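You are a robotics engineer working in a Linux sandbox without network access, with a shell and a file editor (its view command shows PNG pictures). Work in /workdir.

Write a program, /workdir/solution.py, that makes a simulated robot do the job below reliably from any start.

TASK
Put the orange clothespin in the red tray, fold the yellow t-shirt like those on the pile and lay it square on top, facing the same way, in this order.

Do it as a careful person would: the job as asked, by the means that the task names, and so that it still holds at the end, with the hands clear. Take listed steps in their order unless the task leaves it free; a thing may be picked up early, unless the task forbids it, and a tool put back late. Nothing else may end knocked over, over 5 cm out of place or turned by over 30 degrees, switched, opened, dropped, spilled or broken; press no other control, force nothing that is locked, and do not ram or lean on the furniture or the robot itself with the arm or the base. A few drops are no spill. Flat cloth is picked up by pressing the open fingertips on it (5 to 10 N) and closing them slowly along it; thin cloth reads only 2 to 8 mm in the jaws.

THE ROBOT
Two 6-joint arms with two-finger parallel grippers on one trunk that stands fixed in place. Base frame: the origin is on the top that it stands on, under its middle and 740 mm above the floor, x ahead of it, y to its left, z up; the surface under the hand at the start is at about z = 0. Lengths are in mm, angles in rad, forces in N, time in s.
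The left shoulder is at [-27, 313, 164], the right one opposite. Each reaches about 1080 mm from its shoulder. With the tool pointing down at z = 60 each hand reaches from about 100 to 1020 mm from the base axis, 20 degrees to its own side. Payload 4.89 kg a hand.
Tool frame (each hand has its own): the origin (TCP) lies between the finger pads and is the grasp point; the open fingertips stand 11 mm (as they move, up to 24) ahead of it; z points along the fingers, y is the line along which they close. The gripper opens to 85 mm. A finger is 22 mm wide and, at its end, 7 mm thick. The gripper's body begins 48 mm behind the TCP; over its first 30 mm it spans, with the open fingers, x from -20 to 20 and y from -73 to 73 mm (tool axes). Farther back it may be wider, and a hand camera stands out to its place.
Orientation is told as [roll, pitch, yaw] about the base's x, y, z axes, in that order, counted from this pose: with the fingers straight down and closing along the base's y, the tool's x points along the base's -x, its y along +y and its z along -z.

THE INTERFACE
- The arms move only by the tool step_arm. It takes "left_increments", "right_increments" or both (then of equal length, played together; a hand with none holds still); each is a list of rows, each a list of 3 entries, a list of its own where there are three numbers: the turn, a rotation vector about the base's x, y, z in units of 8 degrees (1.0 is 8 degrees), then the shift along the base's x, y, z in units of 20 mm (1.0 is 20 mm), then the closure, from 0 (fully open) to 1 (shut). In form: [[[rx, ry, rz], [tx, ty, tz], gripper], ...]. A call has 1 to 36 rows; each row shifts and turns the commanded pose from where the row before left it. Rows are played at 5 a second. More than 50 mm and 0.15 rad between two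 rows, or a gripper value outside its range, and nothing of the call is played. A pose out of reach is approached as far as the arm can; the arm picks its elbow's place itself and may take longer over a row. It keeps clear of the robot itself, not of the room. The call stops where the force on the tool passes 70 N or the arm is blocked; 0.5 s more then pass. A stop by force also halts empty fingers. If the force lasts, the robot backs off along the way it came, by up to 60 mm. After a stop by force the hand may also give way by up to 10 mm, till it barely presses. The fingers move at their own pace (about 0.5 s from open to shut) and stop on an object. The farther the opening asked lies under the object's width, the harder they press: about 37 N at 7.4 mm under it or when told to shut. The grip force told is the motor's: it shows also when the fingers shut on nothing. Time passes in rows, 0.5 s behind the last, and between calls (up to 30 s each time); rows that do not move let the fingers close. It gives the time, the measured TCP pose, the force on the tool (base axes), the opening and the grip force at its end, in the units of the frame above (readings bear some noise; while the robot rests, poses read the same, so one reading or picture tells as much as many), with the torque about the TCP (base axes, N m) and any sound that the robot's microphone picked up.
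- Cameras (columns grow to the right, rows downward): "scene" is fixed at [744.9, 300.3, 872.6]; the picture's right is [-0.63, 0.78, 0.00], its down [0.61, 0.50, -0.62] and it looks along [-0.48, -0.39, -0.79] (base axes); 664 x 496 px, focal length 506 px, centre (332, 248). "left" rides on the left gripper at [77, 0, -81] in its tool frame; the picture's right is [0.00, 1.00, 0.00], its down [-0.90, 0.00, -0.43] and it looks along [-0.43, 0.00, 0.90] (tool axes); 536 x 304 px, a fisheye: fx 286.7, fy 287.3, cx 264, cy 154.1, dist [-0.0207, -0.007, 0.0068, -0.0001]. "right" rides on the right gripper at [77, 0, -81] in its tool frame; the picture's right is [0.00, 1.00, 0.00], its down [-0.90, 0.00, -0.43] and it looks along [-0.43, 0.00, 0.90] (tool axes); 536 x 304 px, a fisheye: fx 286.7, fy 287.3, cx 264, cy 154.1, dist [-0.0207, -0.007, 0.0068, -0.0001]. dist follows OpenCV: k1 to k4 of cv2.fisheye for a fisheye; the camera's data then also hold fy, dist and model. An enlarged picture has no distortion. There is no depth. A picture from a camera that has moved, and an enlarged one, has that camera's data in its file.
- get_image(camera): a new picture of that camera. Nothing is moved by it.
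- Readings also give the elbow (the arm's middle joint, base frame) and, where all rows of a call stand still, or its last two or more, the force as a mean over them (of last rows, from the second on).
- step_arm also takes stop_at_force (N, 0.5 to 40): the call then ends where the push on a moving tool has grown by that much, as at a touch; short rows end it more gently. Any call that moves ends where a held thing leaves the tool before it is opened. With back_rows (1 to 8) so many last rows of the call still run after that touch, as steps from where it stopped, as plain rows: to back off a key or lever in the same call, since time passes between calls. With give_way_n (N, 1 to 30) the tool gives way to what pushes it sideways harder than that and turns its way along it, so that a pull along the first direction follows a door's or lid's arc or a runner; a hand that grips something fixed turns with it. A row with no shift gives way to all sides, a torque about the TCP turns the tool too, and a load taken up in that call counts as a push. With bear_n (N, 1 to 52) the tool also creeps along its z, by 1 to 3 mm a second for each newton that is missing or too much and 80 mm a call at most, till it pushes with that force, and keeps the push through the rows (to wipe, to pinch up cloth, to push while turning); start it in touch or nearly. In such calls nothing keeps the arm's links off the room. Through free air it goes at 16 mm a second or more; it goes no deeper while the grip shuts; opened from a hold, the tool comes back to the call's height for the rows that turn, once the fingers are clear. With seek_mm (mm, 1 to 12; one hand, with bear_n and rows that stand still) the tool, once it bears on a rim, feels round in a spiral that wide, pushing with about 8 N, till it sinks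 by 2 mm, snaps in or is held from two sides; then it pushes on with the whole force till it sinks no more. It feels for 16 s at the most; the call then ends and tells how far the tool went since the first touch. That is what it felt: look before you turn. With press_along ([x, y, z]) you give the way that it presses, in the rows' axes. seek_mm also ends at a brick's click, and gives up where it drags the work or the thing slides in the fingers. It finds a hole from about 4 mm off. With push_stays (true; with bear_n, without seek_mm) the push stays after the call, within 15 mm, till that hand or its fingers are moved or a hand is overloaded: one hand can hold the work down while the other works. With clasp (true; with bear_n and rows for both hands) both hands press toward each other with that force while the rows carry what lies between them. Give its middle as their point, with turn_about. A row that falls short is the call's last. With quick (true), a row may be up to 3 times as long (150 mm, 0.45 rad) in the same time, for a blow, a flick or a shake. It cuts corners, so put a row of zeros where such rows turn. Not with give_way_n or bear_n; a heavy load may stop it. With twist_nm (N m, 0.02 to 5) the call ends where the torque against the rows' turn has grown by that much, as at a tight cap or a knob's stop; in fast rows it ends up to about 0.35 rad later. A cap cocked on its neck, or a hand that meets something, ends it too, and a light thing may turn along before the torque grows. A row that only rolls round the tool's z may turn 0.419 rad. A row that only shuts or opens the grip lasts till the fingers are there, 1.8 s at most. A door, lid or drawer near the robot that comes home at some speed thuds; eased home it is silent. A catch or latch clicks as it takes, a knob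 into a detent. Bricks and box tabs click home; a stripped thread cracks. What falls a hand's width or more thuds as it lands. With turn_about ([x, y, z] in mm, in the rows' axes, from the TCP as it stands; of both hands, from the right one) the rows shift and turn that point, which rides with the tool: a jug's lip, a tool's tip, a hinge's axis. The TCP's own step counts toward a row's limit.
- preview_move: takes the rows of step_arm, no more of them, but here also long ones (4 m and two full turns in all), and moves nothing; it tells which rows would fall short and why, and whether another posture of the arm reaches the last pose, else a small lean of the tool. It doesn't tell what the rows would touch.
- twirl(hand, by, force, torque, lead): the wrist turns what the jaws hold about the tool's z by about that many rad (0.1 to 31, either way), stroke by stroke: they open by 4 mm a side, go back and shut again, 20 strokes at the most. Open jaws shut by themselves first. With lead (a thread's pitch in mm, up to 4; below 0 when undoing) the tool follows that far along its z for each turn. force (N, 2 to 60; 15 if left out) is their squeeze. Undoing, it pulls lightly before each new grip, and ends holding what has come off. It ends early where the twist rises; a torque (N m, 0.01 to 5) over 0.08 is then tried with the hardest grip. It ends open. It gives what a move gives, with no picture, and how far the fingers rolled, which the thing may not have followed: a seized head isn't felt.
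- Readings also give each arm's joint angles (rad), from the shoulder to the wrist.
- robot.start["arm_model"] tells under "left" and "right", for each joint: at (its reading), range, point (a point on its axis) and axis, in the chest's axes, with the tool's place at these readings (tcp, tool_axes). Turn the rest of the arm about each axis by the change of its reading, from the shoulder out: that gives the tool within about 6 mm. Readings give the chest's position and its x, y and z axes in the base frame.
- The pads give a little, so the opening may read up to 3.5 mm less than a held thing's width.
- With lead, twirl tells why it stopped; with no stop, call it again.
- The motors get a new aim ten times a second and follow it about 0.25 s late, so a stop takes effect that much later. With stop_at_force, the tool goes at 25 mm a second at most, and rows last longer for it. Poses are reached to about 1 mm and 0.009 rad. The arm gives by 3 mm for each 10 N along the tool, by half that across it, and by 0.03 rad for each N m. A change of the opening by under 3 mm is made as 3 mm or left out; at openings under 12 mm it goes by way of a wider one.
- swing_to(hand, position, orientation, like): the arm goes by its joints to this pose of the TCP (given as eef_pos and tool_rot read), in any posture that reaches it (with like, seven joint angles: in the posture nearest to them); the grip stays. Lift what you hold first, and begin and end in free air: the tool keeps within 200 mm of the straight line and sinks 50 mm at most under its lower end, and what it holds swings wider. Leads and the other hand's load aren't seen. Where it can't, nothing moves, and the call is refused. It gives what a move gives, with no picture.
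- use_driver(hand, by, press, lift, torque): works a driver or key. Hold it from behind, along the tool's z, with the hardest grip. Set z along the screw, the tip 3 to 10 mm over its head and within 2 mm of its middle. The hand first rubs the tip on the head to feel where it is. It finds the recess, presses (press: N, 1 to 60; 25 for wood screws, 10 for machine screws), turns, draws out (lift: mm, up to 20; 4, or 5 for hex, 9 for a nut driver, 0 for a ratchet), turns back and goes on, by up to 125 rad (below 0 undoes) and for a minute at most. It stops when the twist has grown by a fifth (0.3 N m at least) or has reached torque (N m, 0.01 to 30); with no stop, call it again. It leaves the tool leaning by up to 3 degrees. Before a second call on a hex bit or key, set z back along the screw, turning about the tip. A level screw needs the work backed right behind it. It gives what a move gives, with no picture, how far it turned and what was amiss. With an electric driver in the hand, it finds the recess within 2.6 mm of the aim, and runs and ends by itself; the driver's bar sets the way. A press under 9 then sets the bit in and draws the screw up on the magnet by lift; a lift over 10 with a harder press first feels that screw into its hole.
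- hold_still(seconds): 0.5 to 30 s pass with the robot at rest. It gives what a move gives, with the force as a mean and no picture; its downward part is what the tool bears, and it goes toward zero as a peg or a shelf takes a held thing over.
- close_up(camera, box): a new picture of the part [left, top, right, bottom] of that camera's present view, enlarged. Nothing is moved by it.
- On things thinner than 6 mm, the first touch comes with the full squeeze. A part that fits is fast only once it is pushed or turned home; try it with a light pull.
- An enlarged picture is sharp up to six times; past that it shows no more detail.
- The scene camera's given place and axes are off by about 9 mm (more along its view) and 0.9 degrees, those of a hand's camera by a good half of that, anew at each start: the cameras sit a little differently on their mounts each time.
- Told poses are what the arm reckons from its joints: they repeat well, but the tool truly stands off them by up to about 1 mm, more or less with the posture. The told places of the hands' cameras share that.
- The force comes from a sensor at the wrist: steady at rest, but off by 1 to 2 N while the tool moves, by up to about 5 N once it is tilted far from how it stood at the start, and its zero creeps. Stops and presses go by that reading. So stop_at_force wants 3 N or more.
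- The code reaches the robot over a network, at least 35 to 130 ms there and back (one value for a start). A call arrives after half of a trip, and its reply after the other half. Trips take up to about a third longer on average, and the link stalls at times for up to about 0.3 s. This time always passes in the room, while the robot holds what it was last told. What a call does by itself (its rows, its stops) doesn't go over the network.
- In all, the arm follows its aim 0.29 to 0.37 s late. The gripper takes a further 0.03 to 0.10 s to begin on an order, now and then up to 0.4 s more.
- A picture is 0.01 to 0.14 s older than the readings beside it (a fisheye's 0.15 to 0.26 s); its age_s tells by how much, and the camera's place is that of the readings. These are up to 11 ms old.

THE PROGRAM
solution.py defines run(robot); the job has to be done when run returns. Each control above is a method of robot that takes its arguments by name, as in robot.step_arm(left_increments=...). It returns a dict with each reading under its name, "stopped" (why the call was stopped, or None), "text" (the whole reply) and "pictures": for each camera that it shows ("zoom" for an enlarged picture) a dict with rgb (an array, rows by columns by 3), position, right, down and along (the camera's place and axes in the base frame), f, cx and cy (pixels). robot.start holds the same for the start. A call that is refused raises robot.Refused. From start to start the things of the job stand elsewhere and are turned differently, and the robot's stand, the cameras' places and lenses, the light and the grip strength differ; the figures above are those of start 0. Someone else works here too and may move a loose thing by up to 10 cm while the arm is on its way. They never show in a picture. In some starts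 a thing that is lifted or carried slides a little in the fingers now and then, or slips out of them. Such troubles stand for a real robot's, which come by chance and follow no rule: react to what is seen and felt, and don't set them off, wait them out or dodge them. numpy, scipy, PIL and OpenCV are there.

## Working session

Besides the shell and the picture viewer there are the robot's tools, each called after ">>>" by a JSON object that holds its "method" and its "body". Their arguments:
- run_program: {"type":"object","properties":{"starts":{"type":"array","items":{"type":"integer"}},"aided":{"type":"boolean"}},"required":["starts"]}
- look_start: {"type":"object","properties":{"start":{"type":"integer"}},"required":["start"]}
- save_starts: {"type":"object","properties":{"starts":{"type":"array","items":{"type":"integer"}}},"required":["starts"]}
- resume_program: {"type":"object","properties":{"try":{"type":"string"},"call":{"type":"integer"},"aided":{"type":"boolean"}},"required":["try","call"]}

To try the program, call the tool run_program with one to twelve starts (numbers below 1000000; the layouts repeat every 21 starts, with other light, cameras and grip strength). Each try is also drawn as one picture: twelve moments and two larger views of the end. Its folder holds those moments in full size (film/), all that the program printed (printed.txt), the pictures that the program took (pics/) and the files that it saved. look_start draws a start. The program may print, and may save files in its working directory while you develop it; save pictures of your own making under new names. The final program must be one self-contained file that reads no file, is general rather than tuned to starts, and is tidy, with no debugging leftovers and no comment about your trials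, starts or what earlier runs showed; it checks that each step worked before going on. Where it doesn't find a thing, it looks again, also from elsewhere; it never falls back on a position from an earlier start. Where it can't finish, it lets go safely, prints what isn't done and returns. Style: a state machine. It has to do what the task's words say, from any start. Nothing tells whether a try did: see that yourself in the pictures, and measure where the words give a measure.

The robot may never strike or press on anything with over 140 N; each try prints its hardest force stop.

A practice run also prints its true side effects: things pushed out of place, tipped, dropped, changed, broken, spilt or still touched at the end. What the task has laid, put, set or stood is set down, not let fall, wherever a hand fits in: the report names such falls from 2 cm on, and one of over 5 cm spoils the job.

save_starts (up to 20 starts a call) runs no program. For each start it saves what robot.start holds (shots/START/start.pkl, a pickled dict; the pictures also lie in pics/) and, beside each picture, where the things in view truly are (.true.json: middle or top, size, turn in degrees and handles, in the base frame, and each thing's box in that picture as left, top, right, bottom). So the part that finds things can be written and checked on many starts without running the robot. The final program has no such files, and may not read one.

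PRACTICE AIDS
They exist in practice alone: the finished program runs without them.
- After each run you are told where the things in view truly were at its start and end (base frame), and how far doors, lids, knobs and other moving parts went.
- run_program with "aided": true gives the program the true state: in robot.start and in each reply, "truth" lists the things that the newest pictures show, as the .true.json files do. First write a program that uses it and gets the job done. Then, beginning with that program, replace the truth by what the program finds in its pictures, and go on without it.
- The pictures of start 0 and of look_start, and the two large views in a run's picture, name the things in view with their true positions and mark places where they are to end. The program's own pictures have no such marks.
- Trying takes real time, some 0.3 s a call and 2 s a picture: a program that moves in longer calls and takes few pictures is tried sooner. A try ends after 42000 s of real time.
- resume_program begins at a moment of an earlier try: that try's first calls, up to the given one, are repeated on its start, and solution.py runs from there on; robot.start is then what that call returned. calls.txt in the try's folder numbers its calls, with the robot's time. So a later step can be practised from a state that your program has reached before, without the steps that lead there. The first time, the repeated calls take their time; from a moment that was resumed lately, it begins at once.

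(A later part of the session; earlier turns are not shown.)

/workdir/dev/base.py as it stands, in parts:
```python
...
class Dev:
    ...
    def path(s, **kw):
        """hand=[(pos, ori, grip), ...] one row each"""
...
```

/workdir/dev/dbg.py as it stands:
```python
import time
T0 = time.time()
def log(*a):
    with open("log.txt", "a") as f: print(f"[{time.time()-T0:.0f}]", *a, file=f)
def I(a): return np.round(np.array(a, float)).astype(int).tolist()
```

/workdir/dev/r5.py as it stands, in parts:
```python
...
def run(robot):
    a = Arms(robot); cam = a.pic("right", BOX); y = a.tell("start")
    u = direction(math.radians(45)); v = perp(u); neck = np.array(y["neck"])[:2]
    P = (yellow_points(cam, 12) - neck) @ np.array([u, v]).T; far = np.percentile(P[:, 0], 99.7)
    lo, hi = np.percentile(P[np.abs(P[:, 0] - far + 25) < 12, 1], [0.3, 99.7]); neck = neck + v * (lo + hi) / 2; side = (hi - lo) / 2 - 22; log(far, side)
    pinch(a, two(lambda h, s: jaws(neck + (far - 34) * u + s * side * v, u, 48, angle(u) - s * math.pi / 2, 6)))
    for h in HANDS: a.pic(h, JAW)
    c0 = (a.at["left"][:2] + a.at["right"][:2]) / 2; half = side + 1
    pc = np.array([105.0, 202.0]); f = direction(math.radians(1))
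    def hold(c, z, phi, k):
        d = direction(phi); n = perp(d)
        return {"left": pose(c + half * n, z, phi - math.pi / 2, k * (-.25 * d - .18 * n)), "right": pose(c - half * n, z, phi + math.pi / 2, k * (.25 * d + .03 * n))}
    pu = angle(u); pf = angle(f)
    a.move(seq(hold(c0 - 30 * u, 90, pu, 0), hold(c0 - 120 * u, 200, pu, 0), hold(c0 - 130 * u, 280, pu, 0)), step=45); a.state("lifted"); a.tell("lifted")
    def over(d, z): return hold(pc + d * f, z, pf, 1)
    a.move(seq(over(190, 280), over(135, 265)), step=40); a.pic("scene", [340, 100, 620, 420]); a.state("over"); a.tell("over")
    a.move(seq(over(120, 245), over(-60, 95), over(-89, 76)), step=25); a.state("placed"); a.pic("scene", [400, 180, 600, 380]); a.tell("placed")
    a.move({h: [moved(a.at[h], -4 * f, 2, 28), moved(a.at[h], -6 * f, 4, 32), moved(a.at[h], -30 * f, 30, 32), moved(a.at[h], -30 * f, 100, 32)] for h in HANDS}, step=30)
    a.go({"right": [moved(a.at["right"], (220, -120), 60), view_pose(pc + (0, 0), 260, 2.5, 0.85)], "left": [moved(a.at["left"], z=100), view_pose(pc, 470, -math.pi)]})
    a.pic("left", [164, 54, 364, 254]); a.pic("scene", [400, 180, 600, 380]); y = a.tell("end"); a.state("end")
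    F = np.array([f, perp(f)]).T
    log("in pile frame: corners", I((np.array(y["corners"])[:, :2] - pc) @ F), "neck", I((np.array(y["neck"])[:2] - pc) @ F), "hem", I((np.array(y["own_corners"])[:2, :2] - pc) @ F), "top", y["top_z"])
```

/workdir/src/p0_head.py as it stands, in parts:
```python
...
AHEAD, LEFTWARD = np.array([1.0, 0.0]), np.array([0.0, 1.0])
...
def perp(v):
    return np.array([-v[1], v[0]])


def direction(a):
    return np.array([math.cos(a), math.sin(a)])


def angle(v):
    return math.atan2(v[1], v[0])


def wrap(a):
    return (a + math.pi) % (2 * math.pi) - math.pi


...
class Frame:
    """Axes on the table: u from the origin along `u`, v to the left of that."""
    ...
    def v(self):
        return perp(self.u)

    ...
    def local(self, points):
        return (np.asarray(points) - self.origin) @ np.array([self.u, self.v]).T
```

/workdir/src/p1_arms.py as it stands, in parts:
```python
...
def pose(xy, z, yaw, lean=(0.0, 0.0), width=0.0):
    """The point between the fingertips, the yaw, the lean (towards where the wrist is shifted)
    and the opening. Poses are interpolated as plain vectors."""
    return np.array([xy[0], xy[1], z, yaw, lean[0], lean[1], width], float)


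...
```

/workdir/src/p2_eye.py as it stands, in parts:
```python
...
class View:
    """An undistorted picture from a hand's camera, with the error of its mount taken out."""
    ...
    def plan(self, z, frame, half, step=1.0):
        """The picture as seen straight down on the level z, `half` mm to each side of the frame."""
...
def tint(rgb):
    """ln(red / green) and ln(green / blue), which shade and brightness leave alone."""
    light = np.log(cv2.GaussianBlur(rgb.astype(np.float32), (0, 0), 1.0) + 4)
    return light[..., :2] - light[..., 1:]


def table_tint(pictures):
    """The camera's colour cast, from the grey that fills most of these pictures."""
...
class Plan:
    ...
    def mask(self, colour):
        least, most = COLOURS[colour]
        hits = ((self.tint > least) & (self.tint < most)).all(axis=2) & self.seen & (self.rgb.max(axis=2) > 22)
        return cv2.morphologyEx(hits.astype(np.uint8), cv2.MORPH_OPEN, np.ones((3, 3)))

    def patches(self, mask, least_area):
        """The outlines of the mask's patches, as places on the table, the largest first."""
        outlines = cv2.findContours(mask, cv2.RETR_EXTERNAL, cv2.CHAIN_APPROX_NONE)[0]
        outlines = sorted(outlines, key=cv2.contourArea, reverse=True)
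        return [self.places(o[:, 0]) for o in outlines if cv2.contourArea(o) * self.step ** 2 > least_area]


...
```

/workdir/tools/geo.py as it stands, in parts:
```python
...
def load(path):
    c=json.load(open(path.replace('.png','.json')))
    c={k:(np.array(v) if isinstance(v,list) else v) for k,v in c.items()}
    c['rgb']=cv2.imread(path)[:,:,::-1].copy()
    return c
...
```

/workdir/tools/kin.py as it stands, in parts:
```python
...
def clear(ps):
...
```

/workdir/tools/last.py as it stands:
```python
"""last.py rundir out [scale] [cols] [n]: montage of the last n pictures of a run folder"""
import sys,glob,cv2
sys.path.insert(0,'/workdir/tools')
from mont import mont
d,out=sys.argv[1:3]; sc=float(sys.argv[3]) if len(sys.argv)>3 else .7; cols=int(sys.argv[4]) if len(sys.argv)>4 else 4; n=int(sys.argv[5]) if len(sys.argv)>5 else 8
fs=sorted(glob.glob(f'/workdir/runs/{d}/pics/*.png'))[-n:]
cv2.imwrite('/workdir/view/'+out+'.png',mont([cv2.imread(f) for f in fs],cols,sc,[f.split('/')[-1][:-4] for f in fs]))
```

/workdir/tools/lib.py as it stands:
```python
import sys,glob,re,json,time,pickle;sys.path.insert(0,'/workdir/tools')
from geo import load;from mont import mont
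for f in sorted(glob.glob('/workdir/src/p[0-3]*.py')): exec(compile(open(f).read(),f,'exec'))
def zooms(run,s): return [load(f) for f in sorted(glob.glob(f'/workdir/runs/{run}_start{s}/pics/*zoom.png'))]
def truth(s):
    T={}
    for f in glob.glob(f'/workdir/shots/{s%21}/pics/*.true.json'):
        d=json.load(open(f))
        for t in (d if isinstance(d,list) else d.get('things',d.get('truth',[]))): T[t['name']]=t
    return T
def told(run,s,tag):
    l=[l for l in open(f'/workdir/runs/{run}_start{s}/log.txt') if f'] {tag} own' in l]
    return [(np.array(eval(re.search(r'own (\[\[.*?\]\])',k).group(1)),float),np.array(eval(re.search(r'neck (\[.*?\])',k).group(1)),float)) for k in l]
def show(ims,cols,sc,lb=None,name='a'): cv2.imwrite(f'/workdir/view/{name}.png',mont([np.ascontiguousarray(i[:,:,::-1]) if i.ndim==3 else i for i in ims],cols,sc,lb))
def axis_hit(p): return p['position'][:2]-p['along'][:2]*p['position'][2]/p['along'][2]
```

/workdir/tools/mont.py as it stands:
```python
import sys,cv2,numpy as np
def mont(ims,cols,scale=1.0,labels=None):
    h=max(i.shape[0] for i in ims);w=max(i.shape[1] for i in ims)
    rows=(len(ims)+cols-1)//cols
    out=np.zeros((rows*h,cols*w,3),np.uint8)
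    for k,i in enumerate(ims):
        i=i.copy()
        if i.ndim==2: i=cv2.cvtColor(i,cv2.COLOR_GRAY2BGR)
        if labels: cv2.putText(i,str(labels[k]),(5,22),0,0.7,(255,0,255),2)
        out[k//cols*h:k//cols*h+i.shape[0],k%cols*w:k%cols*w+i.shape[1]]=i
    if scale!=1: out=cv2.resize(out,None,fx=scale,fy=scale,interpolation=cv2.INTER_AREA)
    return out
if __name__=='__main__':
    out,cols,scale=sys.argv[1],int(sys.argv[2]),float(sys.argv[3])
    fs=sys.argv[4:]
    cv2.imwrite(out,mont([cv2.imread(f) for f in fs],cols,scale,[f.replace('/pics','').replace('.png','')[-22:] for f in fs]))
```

```bash
cd /workdir; cat runs/014_start4/log.txt | cut -c1-900; cat runs/014_start4/calls.txt; rm -f view/a.png; python3 tools/last.py 014_start4 a 0.9 2 2
```

```text
[4] 0.12645936012268066 {'stopped': None, 'text': 'every row is in reach', 'every row is in reach': ''}
[4] 0.14093017578125 {'stopped': None, 'text': "left hand would fall short: row 2 (row 2: the arm would meet the robot's body; short by 138.0 mm and 0.0 rad; no clear posture reaches the last pose from here)", 'left hand would fall short': "row 2 (row 2: the arm would meet the robot's body; short by 138.0 mm and 0.0 rad; no clear posture reaches the last pose from here)"}
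[4] 0.16374993324279785 {'stopped': None, 'text': "right hand would fall short: row 4 (row 4: the arm would meet the robot's body; short by 92.0 mm and 0.0 rad; no clear posture reaches the last pose from here; it does with the tool turned by [0.192, -0.192, 0.0] rad about the base axes)", 'right hand would fall short': "row 4 (row 4: the arm would meet the robot's body; short by 92.0 mm and 0.0 rad; no clear posture reaches the last pose from here; it does with the tool turned by [0.192, -0.192, 0.0] rad about the base axes)"}
[4] 0.1705000400543213 {'stopped': None, 'text': 'right hand would fall short: row 1, 2, 3 (row 1: joint 3 at its end (1 is at the shoulder); short by 160.0 mm and 0.262 rad; no clear posture reaches the last pose from here)', 'right hand would fall short': 'row 1, 2, 3 (row 1: joint 3 at its end (1 is at the shoulder); short by 160.0 mm and 0.262 rad; no clear posture reaches the last pose from here)'}
1 2.4 s step_arm
2 2.4 s close_up
3 2.5 s close_up
4 2.6 s preview_move
5 2.6 s preview_move
6 2.7 s preview_move
7 2.8 s preview_move
```

View /workdir/view/a.png

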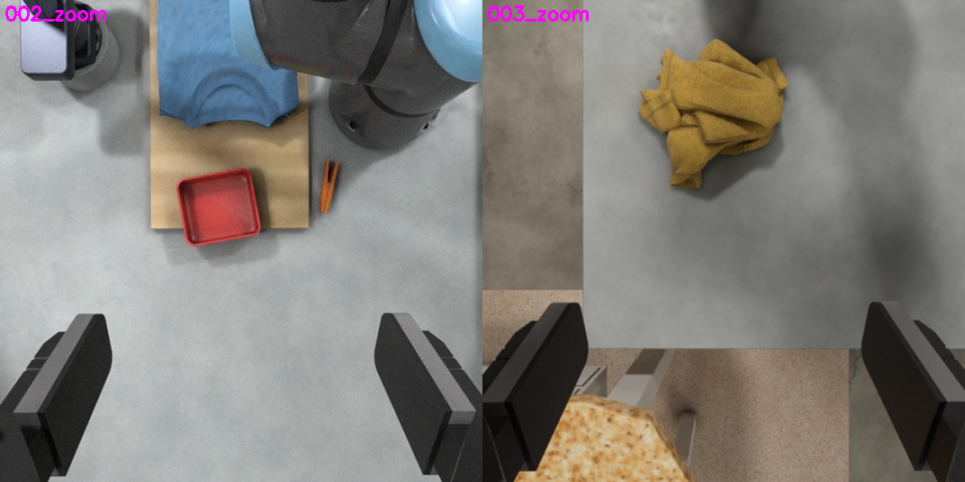

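```bash
cd /workdir
cat > /tmp/k1.py <<'E'
import sys;sys.path.insert(0,'/workdir/tools')
from kin import *
import itertools,json,glob
def truth(s):
    T={}
    for f in glob.glob(f'/workdir/shots/{s%21}/pics/*.true.json'):
        for t in json.load(open(f))['things']: T[t['name']]=t
    return T
def worst(ps):
    o,K=clear(ps)
    if 'IK' in o: return (-99,'IK',o['IK'])
    return min([(v[0],k)+tuple(v[1:]) for k,v in o.items() if isinstance(v,tuple)]+[(816-o[h[0]+'D'],'D'+h) for h in ps])
G={}
for s in range(21):
    y=truth(s)['yellow t-shirt'];c=np.array(y['centre'])[:2];nk=np.array(y['neck'])[:2]-c
    dl=angle(nk)-math.atan2(-58,83);ex=direction(dl);ey=perp(ex)
    G[s]=(c-33*ex-98*ey,c-28*ex+100*ey,dl)
print({s:round(math.degrees(g[2])) for s,g in G.items()})
for s,(A,B,dl) in G.items():
    ey=perp(direction(dl))
    print(s,I(A),I(B),'simul',min(worst({'right':pose(A,z,dl-1.57,-.2*ey,62),'left':pose(B,z,dl-1.57,.35*ey,62)}) for z in(0,130)))
for name,park in {'a':pose((620,-220),350,0,w=62),'b':pose((640,-330),350,0,w=62),'c':pose((700,-330),420,0,w=62),'d':pose((700,-220),420,0,w=62),'e':pose((600,-480),350,0,w=62)}.items():
    print(name,[(s,min(worst({'right':park,'left':pose(G[s][1],z,G[s][2]-1.57,.35*perp(direction(G[s][2])),62)}) for z in(0,130))) for s in (4,6,2,15,19)])
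for s in (4,6):
    A,B,dl=G[s];ey=perp(direction(dl));R=[]
    for lx,ly,z,yw,rl,ry in itertools.product((0,.3,.5,.7),(0,.2,.4),(25,),(-1.57,-2.4,-3.1),(0,.2),(-1.57,1.57)):
        R.append((min(worst({'right':pose(A,zz,dl+ry,-rl*ey,62),'left':pose(B,z,yw,(lx,ly))}) for zz in (0,130)),lx,ly,yw,rl,ry))
    for r in sorted(R,reverse=True)[:5]+[r for r in sorted(R,reverse=True) if r[3]==-1.57 and r[5]==-1.57][:5]: print(s,r)
E
python3 /tmp/k1.py
```

```text
{0: 0, 1: 31, 2: 4, 3: 29, 4: 14, 5: 21, 6: 24, 7: 7, 8: 46, 9: 31, 10: 40, 11: 39, 12: 1, 13: 18, 14: 26, 15: 12, 16: 4, 17: 36, 18: 0, 19: 12, 20: 44}
0 [392, -576] [397, -378] simul (105, 'arms', 'kn', 'link')
1 [527, -584] [429, -412] simul (78, 'Dleft')
2 [419, -611] [410, -413] simul (80, 'Dleft')
3 [514, -564] [423, -388] simul (98, 'arms', 'w2', 'link')
4 [326, -539] [282, -346] simul (-14, 'arms', 'kn', 'link')
5 [517, -576] [451, -389] simul (89, 'Dleft')
6 [294, -518] [217, -335] simul (-67, 'arms', 'kn', 'upper')
7 [376, -586] [357, -389] simul (63, 'arms', 'kn', 'link')
8 [505, -538] [365, -397] simul (31, 'arms', 'w2', 'upper')
9 [518, -610] [421, -438] simul (58, 'Dleft')
10 [499, -550] [375, -395] simul (46, 'arms', 'w2', 'upper')
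11 [530, -582] [408, -426] simul (53, 'arms', 'w2', 'upper')
12 [382, -553] [383, -355] simul (91, 'arms', 'kn', 'link')
13 [474, -532] [416, -343] simul (113, 'arms', 'w3', 'cam')
14 [452, -570] [368, -391] simul (56, 'arms', 'w1', 'link')
15 [426, -493] [388, -298] simul (113, 'arms', 'w3', 'cam')
16 [453, -528] [446, -330] simul (113, 'arms', 'w3', 'cam')
17 [532, -561] [421, -397] simul (82, 'arms', 'w2', 'upper')
18 [398, -562] [403, -364] simul (113, 'arms', 'kn', 'link')
19 [446, -653] [410, -458] simul (43, 'Dleft')
20 [493, -577] [358, -432] simul (10, 'arms', 'w1', 'upper')
a [(4, (70, 'arms', 'w2', 'upper')), (6, (-2, 'arms', 'w3', 'upper')), (2, (76, 'arms', 'w1', 'cam')), (15, (120, 'arms', 'w3', 'cam')), (19, (43, 'Dleft'))]
b [(4, (53, 'arms', 'w2', 'upper')), (6, (-18, 'arms', 'w3', 'upper')), (2, (80, 'Dleft')), (15, (137, 'rself', 'cam', 'fore')), (19, (43, 'Dleft'))]
c [(4, (6, 'arms', 'w3', 'upper')), (6, (-50, 'arms', 'w2', 'upper')), (2, (74, 'Dright')), (15, (74, 'Dright')), (19, (43, 'Dleft'))]
d [(4, (1, 'arms', 'w3', 'upper')), (6, (-63, 'arms', 'w3', 'upper')), (2, (56, 'Dright')), (15, (56, 'Dright')), (19, (43, 'Dleft'))]
e [(4, (46, 'arms', 'w2', 'upper')), (6, (-22, 'arms', 'w3', 'upper')), (2, (80, 'Dleft')), (15, (126, 'rself', 'cam', 'fore')), (19, (43, 'Dleft'))]
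4 ((85, 'arms', 'w3', 'link'), 0.7, 0.4, -2.4, 0.2, 1.57)
4 ((85, 'arms', 'w3', 'link'), 0.7, 0.4, -2.4, 0.2, -1.57)
4 ((85, 'arms', 'w3', 'link'), 0.7, 0.4, -3.1, 0.2, 1.57)
4 ((85, 'arms', 'w3', 'link'), 0.7, 0.4, -3.1, 0.2, -1.57)
4 ((82, 'arms', 'w3', 'link'), 0.7, 0.2, -2.4, 0.2, 1.57)
4 ((78, 'arms', 'kn', 'link'), 0.7, 0.4, -1.57, 0.2, -1.57)
4 ((76, 'arms', 'kn', 'link'), 0.7, 0.2, -1.57, 0.2, -1.57)
4 ((64, 'rself', 'w2', 'upper'), 0.7, 0.4, -1.57, 0, -1.57)
4 ((64, 'rself', 'w2', 'upper'), 0.7, 0.2, -1.57, 0, -1.57)
4 ((64, 'rself', 'w2', 'upper'), 0.5, 0.4, -1.57, 0, -1.57)
6 ((31, 'arms', 'w3', 'link'), 0.7, 0.4, -2.4, 0, 1.57)
6 ((31, 'arms', 'w3', 'link'), 0.7, 0.4, -2.4, 0, -1.57)
6 ((31, 'arms', 'w3', 'link'), 0.7, 0.4, -3.1, 0, 1.57)
6 ((31, 'arms', 'w3', 'link'), 0.7, 0.4, -3.1, 0, -1.57)
6 ((30, 'arms', 'w3', 'link'), 0.7, 0.4, -2.4, 0.2, 1.57)
6 ((29, 'arms', 'kn', 'link'), 0.7, 0.4, -1.57, 0.2, -1.57)
6 ((29, 'arms', 'kn', 'link'), 0.7, 0.4, -1.57, 0, -1.57)
6 ((24, 'arms', 'kn', 'link'), 0.7, 0.2, -1.57, 0, -1.57)
6 ((22, 'arms', 'kn', 'link'), 0.7, 0.2, -1.57, 0.2, -1.57)
6 ((22, 'arms', 'kn', 'link'), 0.7, 0, -1.57, 0, -1.57)
```

```bash
cd /workdir; cat > /tmp/h1.py <<'E'
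exec(open('/workdir/tools/lib.py').read())
M=pickle.load(open('/workdir/dev/mounts.pkl','rb'))
ims=[];lb=[]
for s in [0,1,10,11,13,17]:
    z=zooms('007',s); y=truth(s)['yellow t-shirt'];c=np.array(y['centre'])[:2];nk=np.array(y['neck'])[:2]-c
    dl=angle(nk)-math.atan2(-58,83); F=Frame(c,direction(dl))
    grey=table_tint(z[1:8:2]); v=View(z[1],M[(s,1)],grey); p=v.plan(8,F,150,0.6)
    im=p.rgb.copy(); o=F.local(p.patches(p.mask('yellow'),5000)[0])
    for q in o: im[int((q[0]+150)/.6),int((q[1]+150)/.6)]=(255,0,0)
    for q in ((-33,-98),(-28,100)): cv2.circle(im,(int((q[1]+150)/.6),int((q[0]+150)/.6)),3,(0,0,255),-1)
    for q in F.local(np.array(y['own_corners'])[:,:2]): cv2.circle(im,(int((q[1]+150)/.6),int((q[0]+150)/.6)),3,(255,0,255),-1)
    ims.append(im);lb.append(s)
show(ims,3,1,lb)
E
rm -f view/a.png; python3 /tmp/h1.py
```

```text
(no output)
```

View /workdir/view/a.png

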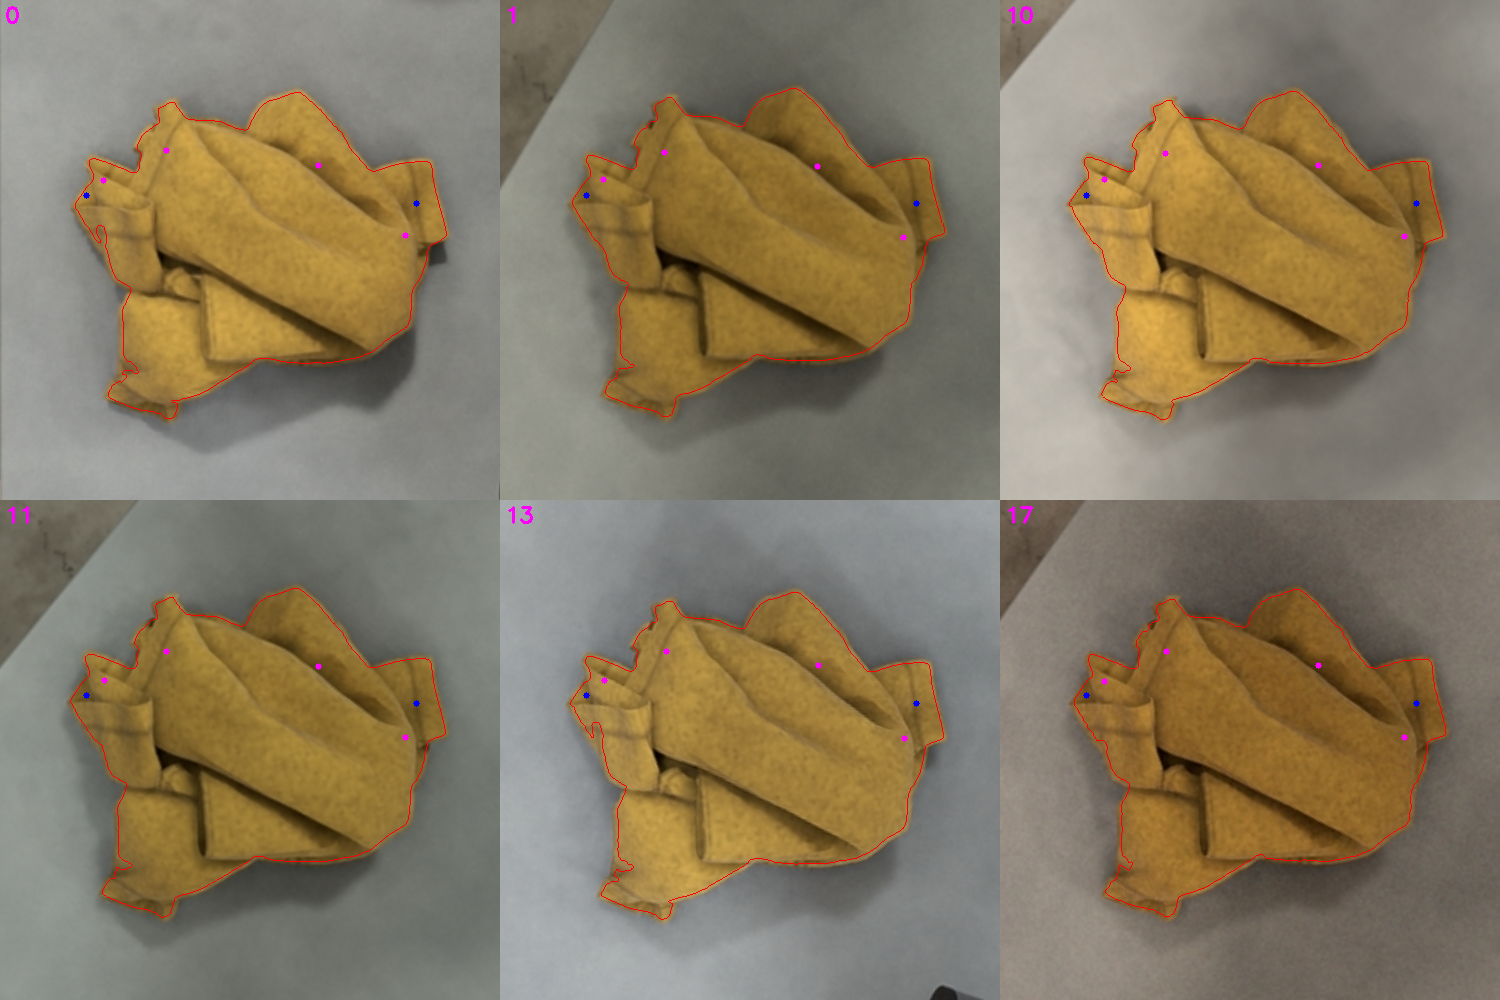

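```bash
cd /workdir; sed -i '/^print({s:round/,$d' /tmp/k1.py; cp /tmp/k1.py tools/kstudy.py; cat > /tmp/k2.py <<'E'
exec(open('/workdir/tools/kstudy.py').read())
R=[]
def Bp(s,z,l,dd=0,flip=0): return pose(G[s][1],z,G[s][2]-1.57+dd+flip,l*perp(direction(G[s][2]+dd)),62)
for x,y,z,l in itertools.product((480,540,600,660),(-420,-320,-220),(120,250,400,520),(0,.15,.35)):
    park=pose((x,y),z,0,w=62)
    R.append((min(worst({'right':park,'left':Bp(s,zz,l)})+(s,) for zz in(0,110) for s in (6,20,19)),x,y,z,l))
for r in sorted(R,reverse=True)[:8]: print(r)
R=[]
for x,y,z,l in itertools.product((480,540,600,660),(-420,-320,-220),(120,250,400,520),(0,.15,.35)):
    park=pose((x,y),z,0,w=62)
    R.append((min(worst({'right':park,'left':Bp(s,zz,l,-.3)})+(s,) for zz in(0,110) for s in (6,20,19)),x,y,z,l))
for r in sorted(R,reverse=True)[:5]: print(r)
for s in (6,4,20,8,19,2,1,9):
    A,B,dl=G[s];ey=perp(direction(dl))
    print(s,[ (lx,ly,min(worst({'right':pose(A,zz,dl-1.57,-.2*ey,62),'left':pose(B,20,-1.57,(lx,ly))}) for zz in (0,110))[:2]) for lx,ly in ((0,.35),(.3,.35),(.5,.35),(.7,.35))])
E
python3 /tmp/k2.py
cat > /tmp/h2.py <<'E'
exec(open('/workdir/tools/lib.py').read())
COLOURS['yellow']=((0.03,0.42),(0.44,2.5))
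M=pickle.load(open('/workdir/dev/mounts.pkl','rb'))
for s in [0,1,2,3,5,9,10,11,13,16,17]:
    z=zooms('007',s); y=truth(s)['yellow t-shirt'];c=np.array(y['centre'])[:2];nk=np.array(y['neck'])[:2]-c
    dl=angle(nk)-math.atan2(-58,83); F=Frame(c,direction(dl))
    grey=table_tint(z[1:8:2]); v=View(z[1],M[(s,1)],grey); p=v.plan(8,F,150,1)
    o=F.local(p.patches(p.mask('yellow'),5000)[0]);R=[]
    for a in range(0,360,2):
        L=Frame(np.zeros(2),direction(math.radians(a))).local(o);h=L[:,0].max()
        t=L[L[:,0]>h-3.5,1];w1=np.ptp(t);fill=len(np.unique(np.round(t/3)))*3/(w1+3);w2=np.ptp(L[L[:,0]>h-12,1])
        R.append((round(min(fill,1)*w1/w2,2),a,round(w1),round(w2),round(np.ptp(L[:,0]))))
    R.sort(reverse=True);out=[]
    for r in R:
        if all(abs(wrap(math.radians(r[1]-k[1])))>.4 for k in out): out.append(r)
    print(s,[tuple(map(float,k)) for k in out[:3]])
E
python3 /tmp/h2.py
```

```text
((42, 'arms', 'kn', 'link', 6), 480, -220, 520, 0.35)
((40, 'arms', 'kn', 'link', 6), 540, -220, 400, 0.35)
((25, 'arms', 'w1', 'fing', 19), 480, -220, 400, 0.35)
((21, 'arms', 'w3', 'link', 6), 540, -320, 400, 0.35)
((21, 'arms', 'w2', 'cam', 19), 540, -320, 250, 0.35)
((20, 'arms', 'w3', 'link', 6), 480, -320, 520, 0.35)
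((20, 'arms', 'w3', 'link', 6), 480, -320, 400, 0.35)
((18, 'arms', 'w3', 'upper', 6), 540, -220, 520, 0.35)
((39, 'Dleft', 19), 540, -220, 520, 0.35)
((39, 'Dleft', 19), 480, -220, 520, 0.35)
((37, 'arms', 'w3', 'upper', 6), 600, -220, 400, 0.35)
((37, 'arms', 'w1', 'fing', 19), 540, -220, 400, 0.35)
((26, 'arms', 'kn', 'link', 6), 600, -320, 400, 0.35)
6 [(0, 0.35, (-35, 'arms')), (0.3, 0.35, (-8, 'arms')), (0.5, 0.35, (11, 'arms')), (0.7, 0.35, (30, 'arms'))]
4 [(0, 0.35, (11, 'arms')), (0.3, 0.35, (45, 'arms')), (0.5, 0.35, (64, 'arms')), (0.7, 0.35, (80, 'arms'))]
20 [(0, 0.35, (66, 'arms')), (0.3, 0.35, (72, 'Dleft')), (0.5, 0.35, (48, 'Dleft')), (0.7, 0.35, (22, 'Dleft'))]
8 [(0, 0.35, (89, 'arms')), (0.3, 0.35, (89, 'arms')), (0.5, 0.35, (75, 'Dleft')), (0.7, 0.35, (47, 'Dleft'))]
19 [(0, 0.35, (57, 'Dleft')), (0.3, 0.35, (25, 'Dleft')), (0.5, 0.35, (-99, 'IK')), (0.7, 0.35, (-99, 'IK'))]
2 [(0, 0.35, (98, 'Dleft')), (0.3, 0.35, (64, 'Dleft')), (0.5, 0.35, (37, 'Dleft')), (0.7, 0.35, (8, 'Dleft'))]
1 [(0, 0.35, (91, 'Dleft')), (0.3, 0.35, (55, 'Dleft')), (0.5, 0.35, (28, 'Dleft')), (0.7, 0.35, (-99, 'IK'))]
9 [(0, 0.35, (71, 'Dleft')), (0.3, 0.35, (37, 'Dleft')), (0.5, 0.35, (11, 'Dleft')), (0.7, 0.35, (-99, 'IK'))]
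0 [(0.96, 342.0, 41.0, 43.0, 211.0), (0.92, 104.0, 48.0, 52.0, 222.0), (0.65, 252.0, 34.0, 42.0, 218.0)]
1 [(0.96, 344.0, 42.0, 44.0, 212.0), (0.92, 102.0, 47.0, 51.0, 220.0), (0.63, 36.0, 41.0, 65.0, 195.0)]
2 [(0.96, 340.0, 42.0, 44.0, 215.0), (0.92, 104.0, 48.0, 51.0, 225.0), (0.66, 194.0, 12.0, 18.0, 187.0)]
3 [(0.95, 338.0, 41.0, 43.0, 212.0), (0.93, 102.0, 47.0, 51.0, 220.0), (0.67, 248.0, 33.0, 41.0, 215.0)]
5 [(0.96, 342.0, 42.0, 44.0, 213.0), (0.92, 104.0, 47.0, 51.0, 224.0), (0.66, 250.0, 33.0, 42.0, 217.0)]
9 [(0.98, 342.0, 42.0, 43.0, 213.0), (0.92, 104.0, 47.0, 51.0, 222.0), (0.67, 250.0, 33.0, 41.0, 217.0)]
10 [(0.96, 342.0, 42.0, 44.0, 213.0), (0.94, 104.0, 47.0, 50.0, 224.0), (0.65, 252.0, 34.0, 42.0, 219.0)]
11 [(0.96, 342.0, 42.0, 44.0, 213.0), (0.94, 102.0, 48.0, 51.0, 222.0), (0.71, 254.0, 34.0, 43.0, 221.0)]
13 [(0.96, 342.0, 42.0, 44.0, 212.0), (0.92, 102.0, 48.0, 52.0, 221.0), (0.66, 252.0, 34.0, 42.0, 220.0)]
16 [(0.96, 342.0, 42.0, 44.0, 213.0), (0.93, 104.0, 48.0, 51.0, 224.0), (0.66, 252.0, 35.0, 42.0, 219.0)]
17 [(0.96, 344.0, 42.0, 44.0, 212.0), (0.94, 104.0, 48.0, 51.0, 223.0), (0.67, 250.0, 34.0, 41.0, 217.0)]
```

```bash
cd /workdir; cat > /tmp/h3.py <<'E'
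exec(open('/workdir/tools/lib.py').read())
M=pickle.load(open('/workdir/dev/mounts.pkl','rb'))
def level_of(views,colour,around,levels):
    def sharp(z):
        plans=[v.plan(z,Frame(around,AHEAD),130,1.0) for v in views]
        d=[]
        for p in plans:
            g=np.log(p.rgb.astype(np.float32).sum(axis=2)+10); m=cv2.erode(p.mask(colour),np.ones((9,9)))
            d.append((cv2.GaussianBlur(g,(0,0),1.2)-cv2.GaussianBlur(g,(0,0),3))*m)
        return sum((a*b).sum()/math.sqrt((a*a).sum()*(b*b).sum()+1e-9) for i,a in enumerate(d) for b in d[:i])
    sc=[sharp(z) for z in levels]; return levels[int(np.argmax(sc))],round(max(sc),2)
for s in [0,1,2,3,5,9,10,11,13,16,17]:
    z=zooms('007',s); grey=table_tint(z[0:8:2]); V=[View(z[i],M[(s,0)],grey) for i in (0,2,4,6,8)]
    t=time.time()
    pin=truth(s)['orange clothespin']; p=V[0].plan(pin['centre'][2]+8,Frame(np.array(pin['centre'][:2]),AHEAD),50,.5)
    core=p.tint[(p.tint[...,0]>.5)&(p.tint[...,1]>.5)]
    print(s,level_of(V,'blue',np.array([110.,200]),np.arange(40,66,1.)),level_of(V,'wood',np.array([280.,200]),np.arange(0,24,1.)),round(time.time()-t,1),np.percentile(core,[10,50,90],axis=0).round(2).tolist())
E
python3 /tmp/h3.py; head -qn2 runs/012_start*/log.txt | grep blue | cut -c1-200 | sed 's/.*centre/centre/' | cut -c1-120
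```

```text
0 (np.float64(43.0), np.float32(4.09)) (np.float64(8.0), np.float32(6.43)) 2.2 [[0.53, 0.54], [0.58, 0.7], [0.64, 0.88]]
1 (np.float64(43.0), np.float32(4.98)) (np.float64(11.0), np.float32(5.94)) 2.1 [[0.52, 0.58], [0.57, 0.73], [0.63, 0.87]]
2 (np.float64(42.0), np.float32(3.43)) (np.float64(11.0), np.float32(5.27)) 2.2 [[0.54, 0.59], [0.58, 0.69], [0.7, 0.9]]
3 (np.float64(42.0), np.float32(2.79)) (np.float64(9.0), np.float32(4.66)) 2.2 [[0.53, 0.52], [0.56, 0.57], [0.75, 0.8]]
5 (np.float64(42.0), np.float32(3.88)) (np.float64(11.0), np.float32(6.23)) 2.2 [[0.53, 0.6], [0.57, 0.68], [0.66, 0.85]]
9 (np.float64(43.0), np.float32(3.82)) (np.float64(10.0), np.float32(5.99)) 2.2 [[0.53, 0.56], [0.58, 0.71], [0.64, 0.92]]
10 (np.float64(42.0), np.float32(4.11)) (np.float64(12.0), np.float32(5.82)) 2.2 [[0.52, 0.59], [0.55, 0.73], [0.71, 0.95]]
11 (np.float64(42.0), np.float32(4.65)) (np.float64(9.0), np.float32(6.0)) 2.2 [[0.55, 0.59], [0.61, 0.74], [0.74, 1.04]]
13 (np.float64(41.0), np.float32(2.36)) (np.float64(14.0), np.float32(5.33)) 2.2 [[0.52, 0.58], [0.56, 0.66], [0.65, 0.8]]
16 (np.float64(42.0), np.float32(3.83)) (np.float64(9.0), np.float32(5.95)) 2.2 [[0.51, 0.56], [0.54, 0.68], [0.68, 0.84]]
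17 (np.float64(43.0), np.float32(4.13)) (np.float64(11.0), np.float32(6.51)) 2.2 [[0.51, 0.52], [0.54, 0.58], [0.63, 0.74]]
centre': [105.0, 202.0, 42.0], 'size': [189.0, 229.0, 21.0], 'yaw': -89.0, 'tilt': 0, 'foot_top_z': [32.0, 53.0]}
centre': [102.0, 195.0, 42.0], 'size': [189.0, 229.0, 21.0], 'yaw': -88.0, 'tilt': 0, 'foot_top_z': [32.0, 53.0]}
centre': [105.0, 202.0, 42.0], 'size': [189.0, 229.0, 21.0], 'yaw': -89.0, 'tilt': 0, 'foot_top_z': [32.0, 53.0]}
centre': [104.0, 192.0, 42.0], 'size': [189.0, 229.0, 21.0], 'yaw': -89.0, 'tilt': 0, 'foot_top_z': [32.0, 53.0]}
centre': [98.0, 199.0, 42.0], 'size': [189.0, 229.0, 21.0], 'yaw': -88.0, 'tilt': 0, 'foot_top_z': [32.0, 53.0]}
centre': [104.0, 198.0, 42.0], 'size': [189.0, 229.0, 21.0], 'yaw': -93.0, 'tilt': 0, 'foot_top_z': [32.0, 53.0]}
centre': [104.0, 183.0, 42.0], 'size': [189.0, 229.0, 21.0], 'yaw': -88.0, 'tilt': 0, 'foot_top_z': [32.0, 53.0]}
centre': [86.0, 216.0, 42.0], 'size': [189.0, 229.0, 21.0], 'yaw': -95.0, 'tilt': 0, 'foot_top_z': [32.0, 53.0]}
centre': [105.0, 202.0, 42.0], 'size': [189.0, 229.0, 21.0], 'yaw': -89.0, 'tilt': 0, 'foot_top_z': [32.0, 53.0]}
centre': [5.0, 202.0, 42.0], 'size': [189.0, 229.0, 21.0], 'yaw': -89.0, 'tilt': 0, 'foot_top_z': [32.0, 53.0]}
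centre': [105.0, 202.0, 42.0], 'size': [189.0, 229.0, 21.0], 'yaw': -89.0, 'tilt': 0, 'foot_top_z': [32.0, 53.0]}
centre': [101.0, 181.0, 42.0], 'size': [189.0, 229.0, 21.0], 'yaw': -91.0, 'tilt': 0, 'foot_top_z': [32.0, 53.0]}
```

```bash
cd /workdir; sed -n '/half fold/,/tell("half")/p' dev/e5.py | cut -c1-330; grep -h "\] u \[" runs/007_start*/log.txt runs/012_start*/log.txt | cut -c1-150; grep -h variant runs/007_start*/log.txt | cut -c1-50 | tr '\n' ';'; rm -f view/a.png; python3 - <<'E'
exec(open('/workdir/tools/lib.py').read())
M=pickle.load(open('/workdir/dev/mounts.pkl','rb'))
ims=[];lb=[]
for run,idx,ss in (('012',3,(0,1,3,11)),('012',5,(0,1,3,11)),('012',6,(0,1,3,11)),('007',14,(0,1,3,11))):
  for s in ss:
    z=zooms(run,s); v=View(z[idx],M[(s,1)],table_tint(z[idx:idx+1])); c=axis_hit(z[idx]); big=idx in(3,5)
    ims.append(v.plan(4,Frame(c,direction(.785)),270 if big else 160,1.4 if big else .83).rgb);lb.append(f'{run} {s}')
show(ims,4,1,lb)
E
```

```text
    # half fold
    own = np.array(y["own_corners"])[:, :2]; neck = np.array(y["neck"])[:2]; uh = ((own[:2] - neck) @ u).mean(); top = -18; side = E - 21
    def two(f): return {h: f(h, s) for h, s in zip(HANDS, (1, -1))}
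    yaws = two(lambda h, s: angle(u) - s * math.pi / 2)
    if HF == 0: start, end, e, w, edge = uh - 24, top + 15 + 24 + 15, u, 40, top + 10
    else: start, end, e, w, edge = top + 45, uh + 12 - 45 - 10, -u, 48, uh + 4
    pts = two(lambda h, s: neck + start * u + s * side * v)
    g = two(lambda h, s: edge_grip(h, pts[h], e, w, yaws[h], 0.15 * s * v, z=2.5))
    a.go({h: moved(g[h][0], z=120) for h in HANDS}); pinch(a, g, press=2.5)
    r = abs(start - end) / 2
    a.move(two(lambda h, s: [pose(pts[h] - r * (1 - math.cos(t)) * e, 5 + 0.85 * r * math.sin(t) + 18 * t / math.pi, yaws[h], 0.15 * s * v - 0.3 * e * t / math.pi) for t in np.linspace(0, math.pi, 14)[1:]])); a.state("half")
    a.move({h: [moved(a.at[h], -6 * e, 2, w=26), moved(a.at[h], -7 * e, 3, w=28), moved(a.at[h], -22 * e, 45, 28)] for h in HANDS})
    cam = survey(a, neck + (100, 310)[HF] * u, 420, phi, 0.05); y = a.tell("half")
[676] widths [[-174, 85], [-200, 83], [-159, 85], [-160, 85], [-161, 84]] u [-3, 440]
[795] widths [[-85, 86], [-82, 82], [-86, 81], [-91, 81], [-93, 79]] u [-3, 445]
[917] u [-1, 215] v [-97, 83] own [[-7, 22], [6, -28], [119, -38], [130, 40]] neck [9, 1]
[698] widths [[-177, 83], [-191, 82], [-160, 87], [-161, 112], [-161, 152]] u [-17, 421]
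[827] widths [[-90, 80], [-85, 80], [-88, 83], [-89, 106], [-89, 143]] u [-13, 424]
[951] u [-12, 199] v [-88, 139] own [[19, 146], [-7, -22], [113, -48], [131, 29]] neck [4, 1]
[738] widths [[-182, 85], [-216, 83], [-158, 85], [-159, 86], [-159, 84]] u [-18, 422]
[844] widths [[-87, 84], [-89, 82], [-91, 84], [-93, 84], [-94, 82]] u [-17, 426]
[937] u [197, 414] v [-103, 83] own [[419, 28], [414, -32], [286, -54], [303, -39]] neck [343, -61]
[751] widths [[-154, 84], [-206, 84], [-156, 86], [-157, 107], [-159, 143]] u [-1, 433]
[856] widths [[-85, 83], [-83, 82], [-84, 83], [-90, 103], [-91, 136]] u [1, 434]
[970] u [-2, 206] v [-85, 141] own [[25, 155], [-10, -22], [111, -34], [121, 41]] neck [4, 1]
[735] widths [[-149, 86], [-193, 84], [-157, 86], [-158, 89], [-158, 87]] u [0, 431]
[850] widths [[-84, 86], [-84, 83], [-86, 82], [-89, 84], [-90, 82]] u [2, 436]
[965] u [3, 212] v [-93, 87] own [[-7, 28], [10, -31], [124, -29], [123, -1]] neck [7, 3]
[733] widths [[-187, 83], [-198, 81], [-164, 84], [-164, 89], [-166, 89]] u [-20, 433]
[853] widths [[-90, 82], [-89, 80], [-89, 82], [-93, 84], [-92, 84]] u [-18, 436]
[962] u [192, 422] v [-114, 82] own [[423, 30], [409, -29], [300, -42], [254, 10]] neck [306, -92]
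[713] widths [[-164, 166], [-184, 221], [-155, 161], [-158, 160], [-160, 157]] u [-9, 424]
[835] widths [[-88, 163], [-81, 222], [-82, 159], [-83, 157], [-85, 154]] u [-8, 426]
[945] u [97, 420] v [-89, 151] own [[423, 161], [410, -23], [317, -46], [92, 45]] neck [320, -67]
[753] widths [[-192, 79], [-187, 78], [-165, 84], [-165, 88], [-166, 88]] u [-11, 434]
[871] widths [[-87, 76], [-87, 75], [-88, 79], [-93, 84], [-96, 82]] u [-1, 437]
[997] u [1, 214] v [-99, 84] own [[-1, 27], [5, -27], [109, -33], [129, 36]] neck [8, 2]
[725] widths [[-170, 84], [-197, 81], [-160, 82], [-162, 82], [-164, 109]] u [-1, 433]
[831] widths [[-90, 84], [-90, 80], [-93, 80], [-95, 79], [-98, 109]] u [1, 436]
[925] u [178, 422] v [-109, 113] own [[395, 126], [407, -23], [311, -80], [290, -39]] neck [277, -94]
[749] widths [[-172, 93], [-187, 90], [-154, 91], [-155, 92], [-155, 94]] u [-10, 436]
[861] widths [[-81, 92], [-80, 88], [-81, 87], [-85, 87], [-86, 86]] u [-8, 440]
[987] u [-2, 217] v [-82, 96] own [[2, 30], [12, -27], [120, -43], [124, 11]] neck [8, 2]
[711] widths [[-162, 97], [-180, 93], [-150, 92], [-151, 89], [-152, 90]] u [-9, 430]
[838] widths [[-78, 97], [-78, 92], [-79, 91], [-85, 89], [-84, 86]] u [-10, 433]
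[953] u [198, 419] v [-92, 85] own [[408, 26], [412, -37], [291, -36], [318, -46]] neck [322, -82]
[600] widths [[-153, 80], [-226, 85], [-150, 85], [-151, 85], [-154, 88]] u [2, 441]
[711] widths [[-88, 75], [-97, 83], [-95, 81], [-90, 80], [-88, 78]] u [4, 447]
[861] u [4, 219] v [-96, 83] own [[12, 12], [11, -42], [87, 27], [104, -41]] neck [6, -1]
[811] widths [[-164, 87], [-224, 92], [-150, 93], [-150, 98], [-151, 98]] u [-7, 431]
[913] widths [[-95, 84], [-94, 90], [-94, 90], [-96, 91], [-97, 89]] u [-5, 436]
[1065] u [-4, 213] v [-101, 89] own [[13, 21], [16, -58], [101, 23], [126, -24]] neck [6, 0]
[693] widths [[-174, 82], [-221, 87], [-151, 87], [-154, 90], [-157, 88]] u [-11, 432]
[800] widths [[-88, 80], [-89, 84], [-89, 83], [-94, 85], [-98, 81]] u [-9, 436]
[935] u [-10, 208] v [-99, 91] own [[-1, 22], [25, -50], [103, 41], [108, -37]] neck [7, 3]
[732] widths [[-137, 84], [-230, 92], [-146, 95], [-146, 98], [-146, 93]] u [6, 440]
[856] widths [[-77, 81], [-83, 89], [-83, 91], [-82, 94], [-78, 87]] u [9, 442]
[999] u [7, 210] v [-92, 94] own [[9, 28], [-2, -74], [103, 54], [125, 9]] neck [6, -1]
[807] widths [[-139, 81], [-167, 84], [-148, 86], [-149, 89], [-153, 90]] u [4, 440]
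[928] widths [[-103, 78], [-102, 80], [-100, 82], [-97, 83], [-92, 83]] u [6, 442]
[1077] u [6, 219] v [-98, 86] own [[11, 30], [15, -44], [73, -19], [120, 7]] neck [7, 1]
[765] widths [[-187, 89], [-232, 86], [-159, 88], [-160, 88], [-163, 88]] u [-15, 435]
[867] widths [[-95, 85], [-95, 84], [-94, 85], [-96, 84], [-97, 82]] u [-14, 438]
[996] u [-18, 205] v [-97, 90] own [[-3, 19], [-5, -39], [108, 36], [113, -31]] neck [10, 1]
[700] widths [[-161, 90], [-221, 90], [-147, 89], [-149, 90], [-152, 91]] u [-4, 432]
[808] widths [[-83, 87], [-86, 86], [-87, 86], [-88, 86], [-89, 84]] u [-1, 437]
[941] u [-4, 205] v [-93, 88] own [[-4, 35], [2, -47], [91, 35], [111, -35]] neck [6, 1]
[753] widths [[-168, 85], [-230, 84], [-157, 85], [-158, 89], [-161, 87]] u [7, 443]
[862] widths [[-97, 83], [-98, 80], [-99, 80], [-101, 81], [-100, 79]] u [-2, 447]
[996] u [1, 211] v [-104, 82] own [[-13, 25], [4, -49], [104, 32], [101, -26]] neck [8, 0]
[628] widths [[-151, 82], [-233, 81], [-154, 80], [-156, 84], [-158, 83]] u [5, 436]
[740] widths [[-88, 81], [-91, 78], [-92, 77], [-95, 78], [-97, 77]] u [7, 439]
[879] u [8, 220] v [-95, 82] own [[14, 30], [21, -40], [103, 38], [101, -6]] neck [8, 2]
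[695] widths [[-159, 96], [-223, 101], [-148, 99], [-150, 102], [-152, 102]] u [-6, 444]
[800] widths [[-83, 93], [-86, 99], [-86, 97], [-90, 97], [-90, 95]] u [-4, 445]
[932] u [1, 223] v [-88, 103] own [[11, 33], [17, -41], [107, 29], [116, -33]] neck [8, 1]
[693] widths [[-156, 99], [-218, 96], [-142, 95], [-145, 97], [-148, 96]] u [-4, 436]
[808] widths [[-82, 96], [-82, 92], [-84, 91], [-83, 90], [-84, 88]] u [-2, 440]
[945] u [-3, 211] v [-89, 95] own [[-2, 26], [25, -51], [93, 41], [99, -44]] neck [7, 1]
[0] variant 8 half 0 grip 1 lay 1;[0] variant 0 half 0 grip 0 lay 0;[0] variant 7 half 1 grip 0 lay 1;[0] variant 4 half 0 grip 2 lay 0;[0] variant 6 half 0 grip 0 lay 1;[0] variant 11 half 1 grip 2 lay 1;[0] variant 5 half 1 grip 2 lay 0;[0] variant 10 half 0 grip 2 lay 1;[0] variant 1 half 1 grip 0 lay 0;[0] variant 9 half 1 grip 1 lay 1;[0] variant 2 half 0 grip 1 lay 0;[0] variant 3 half 1 grip 1 lay 0;
```

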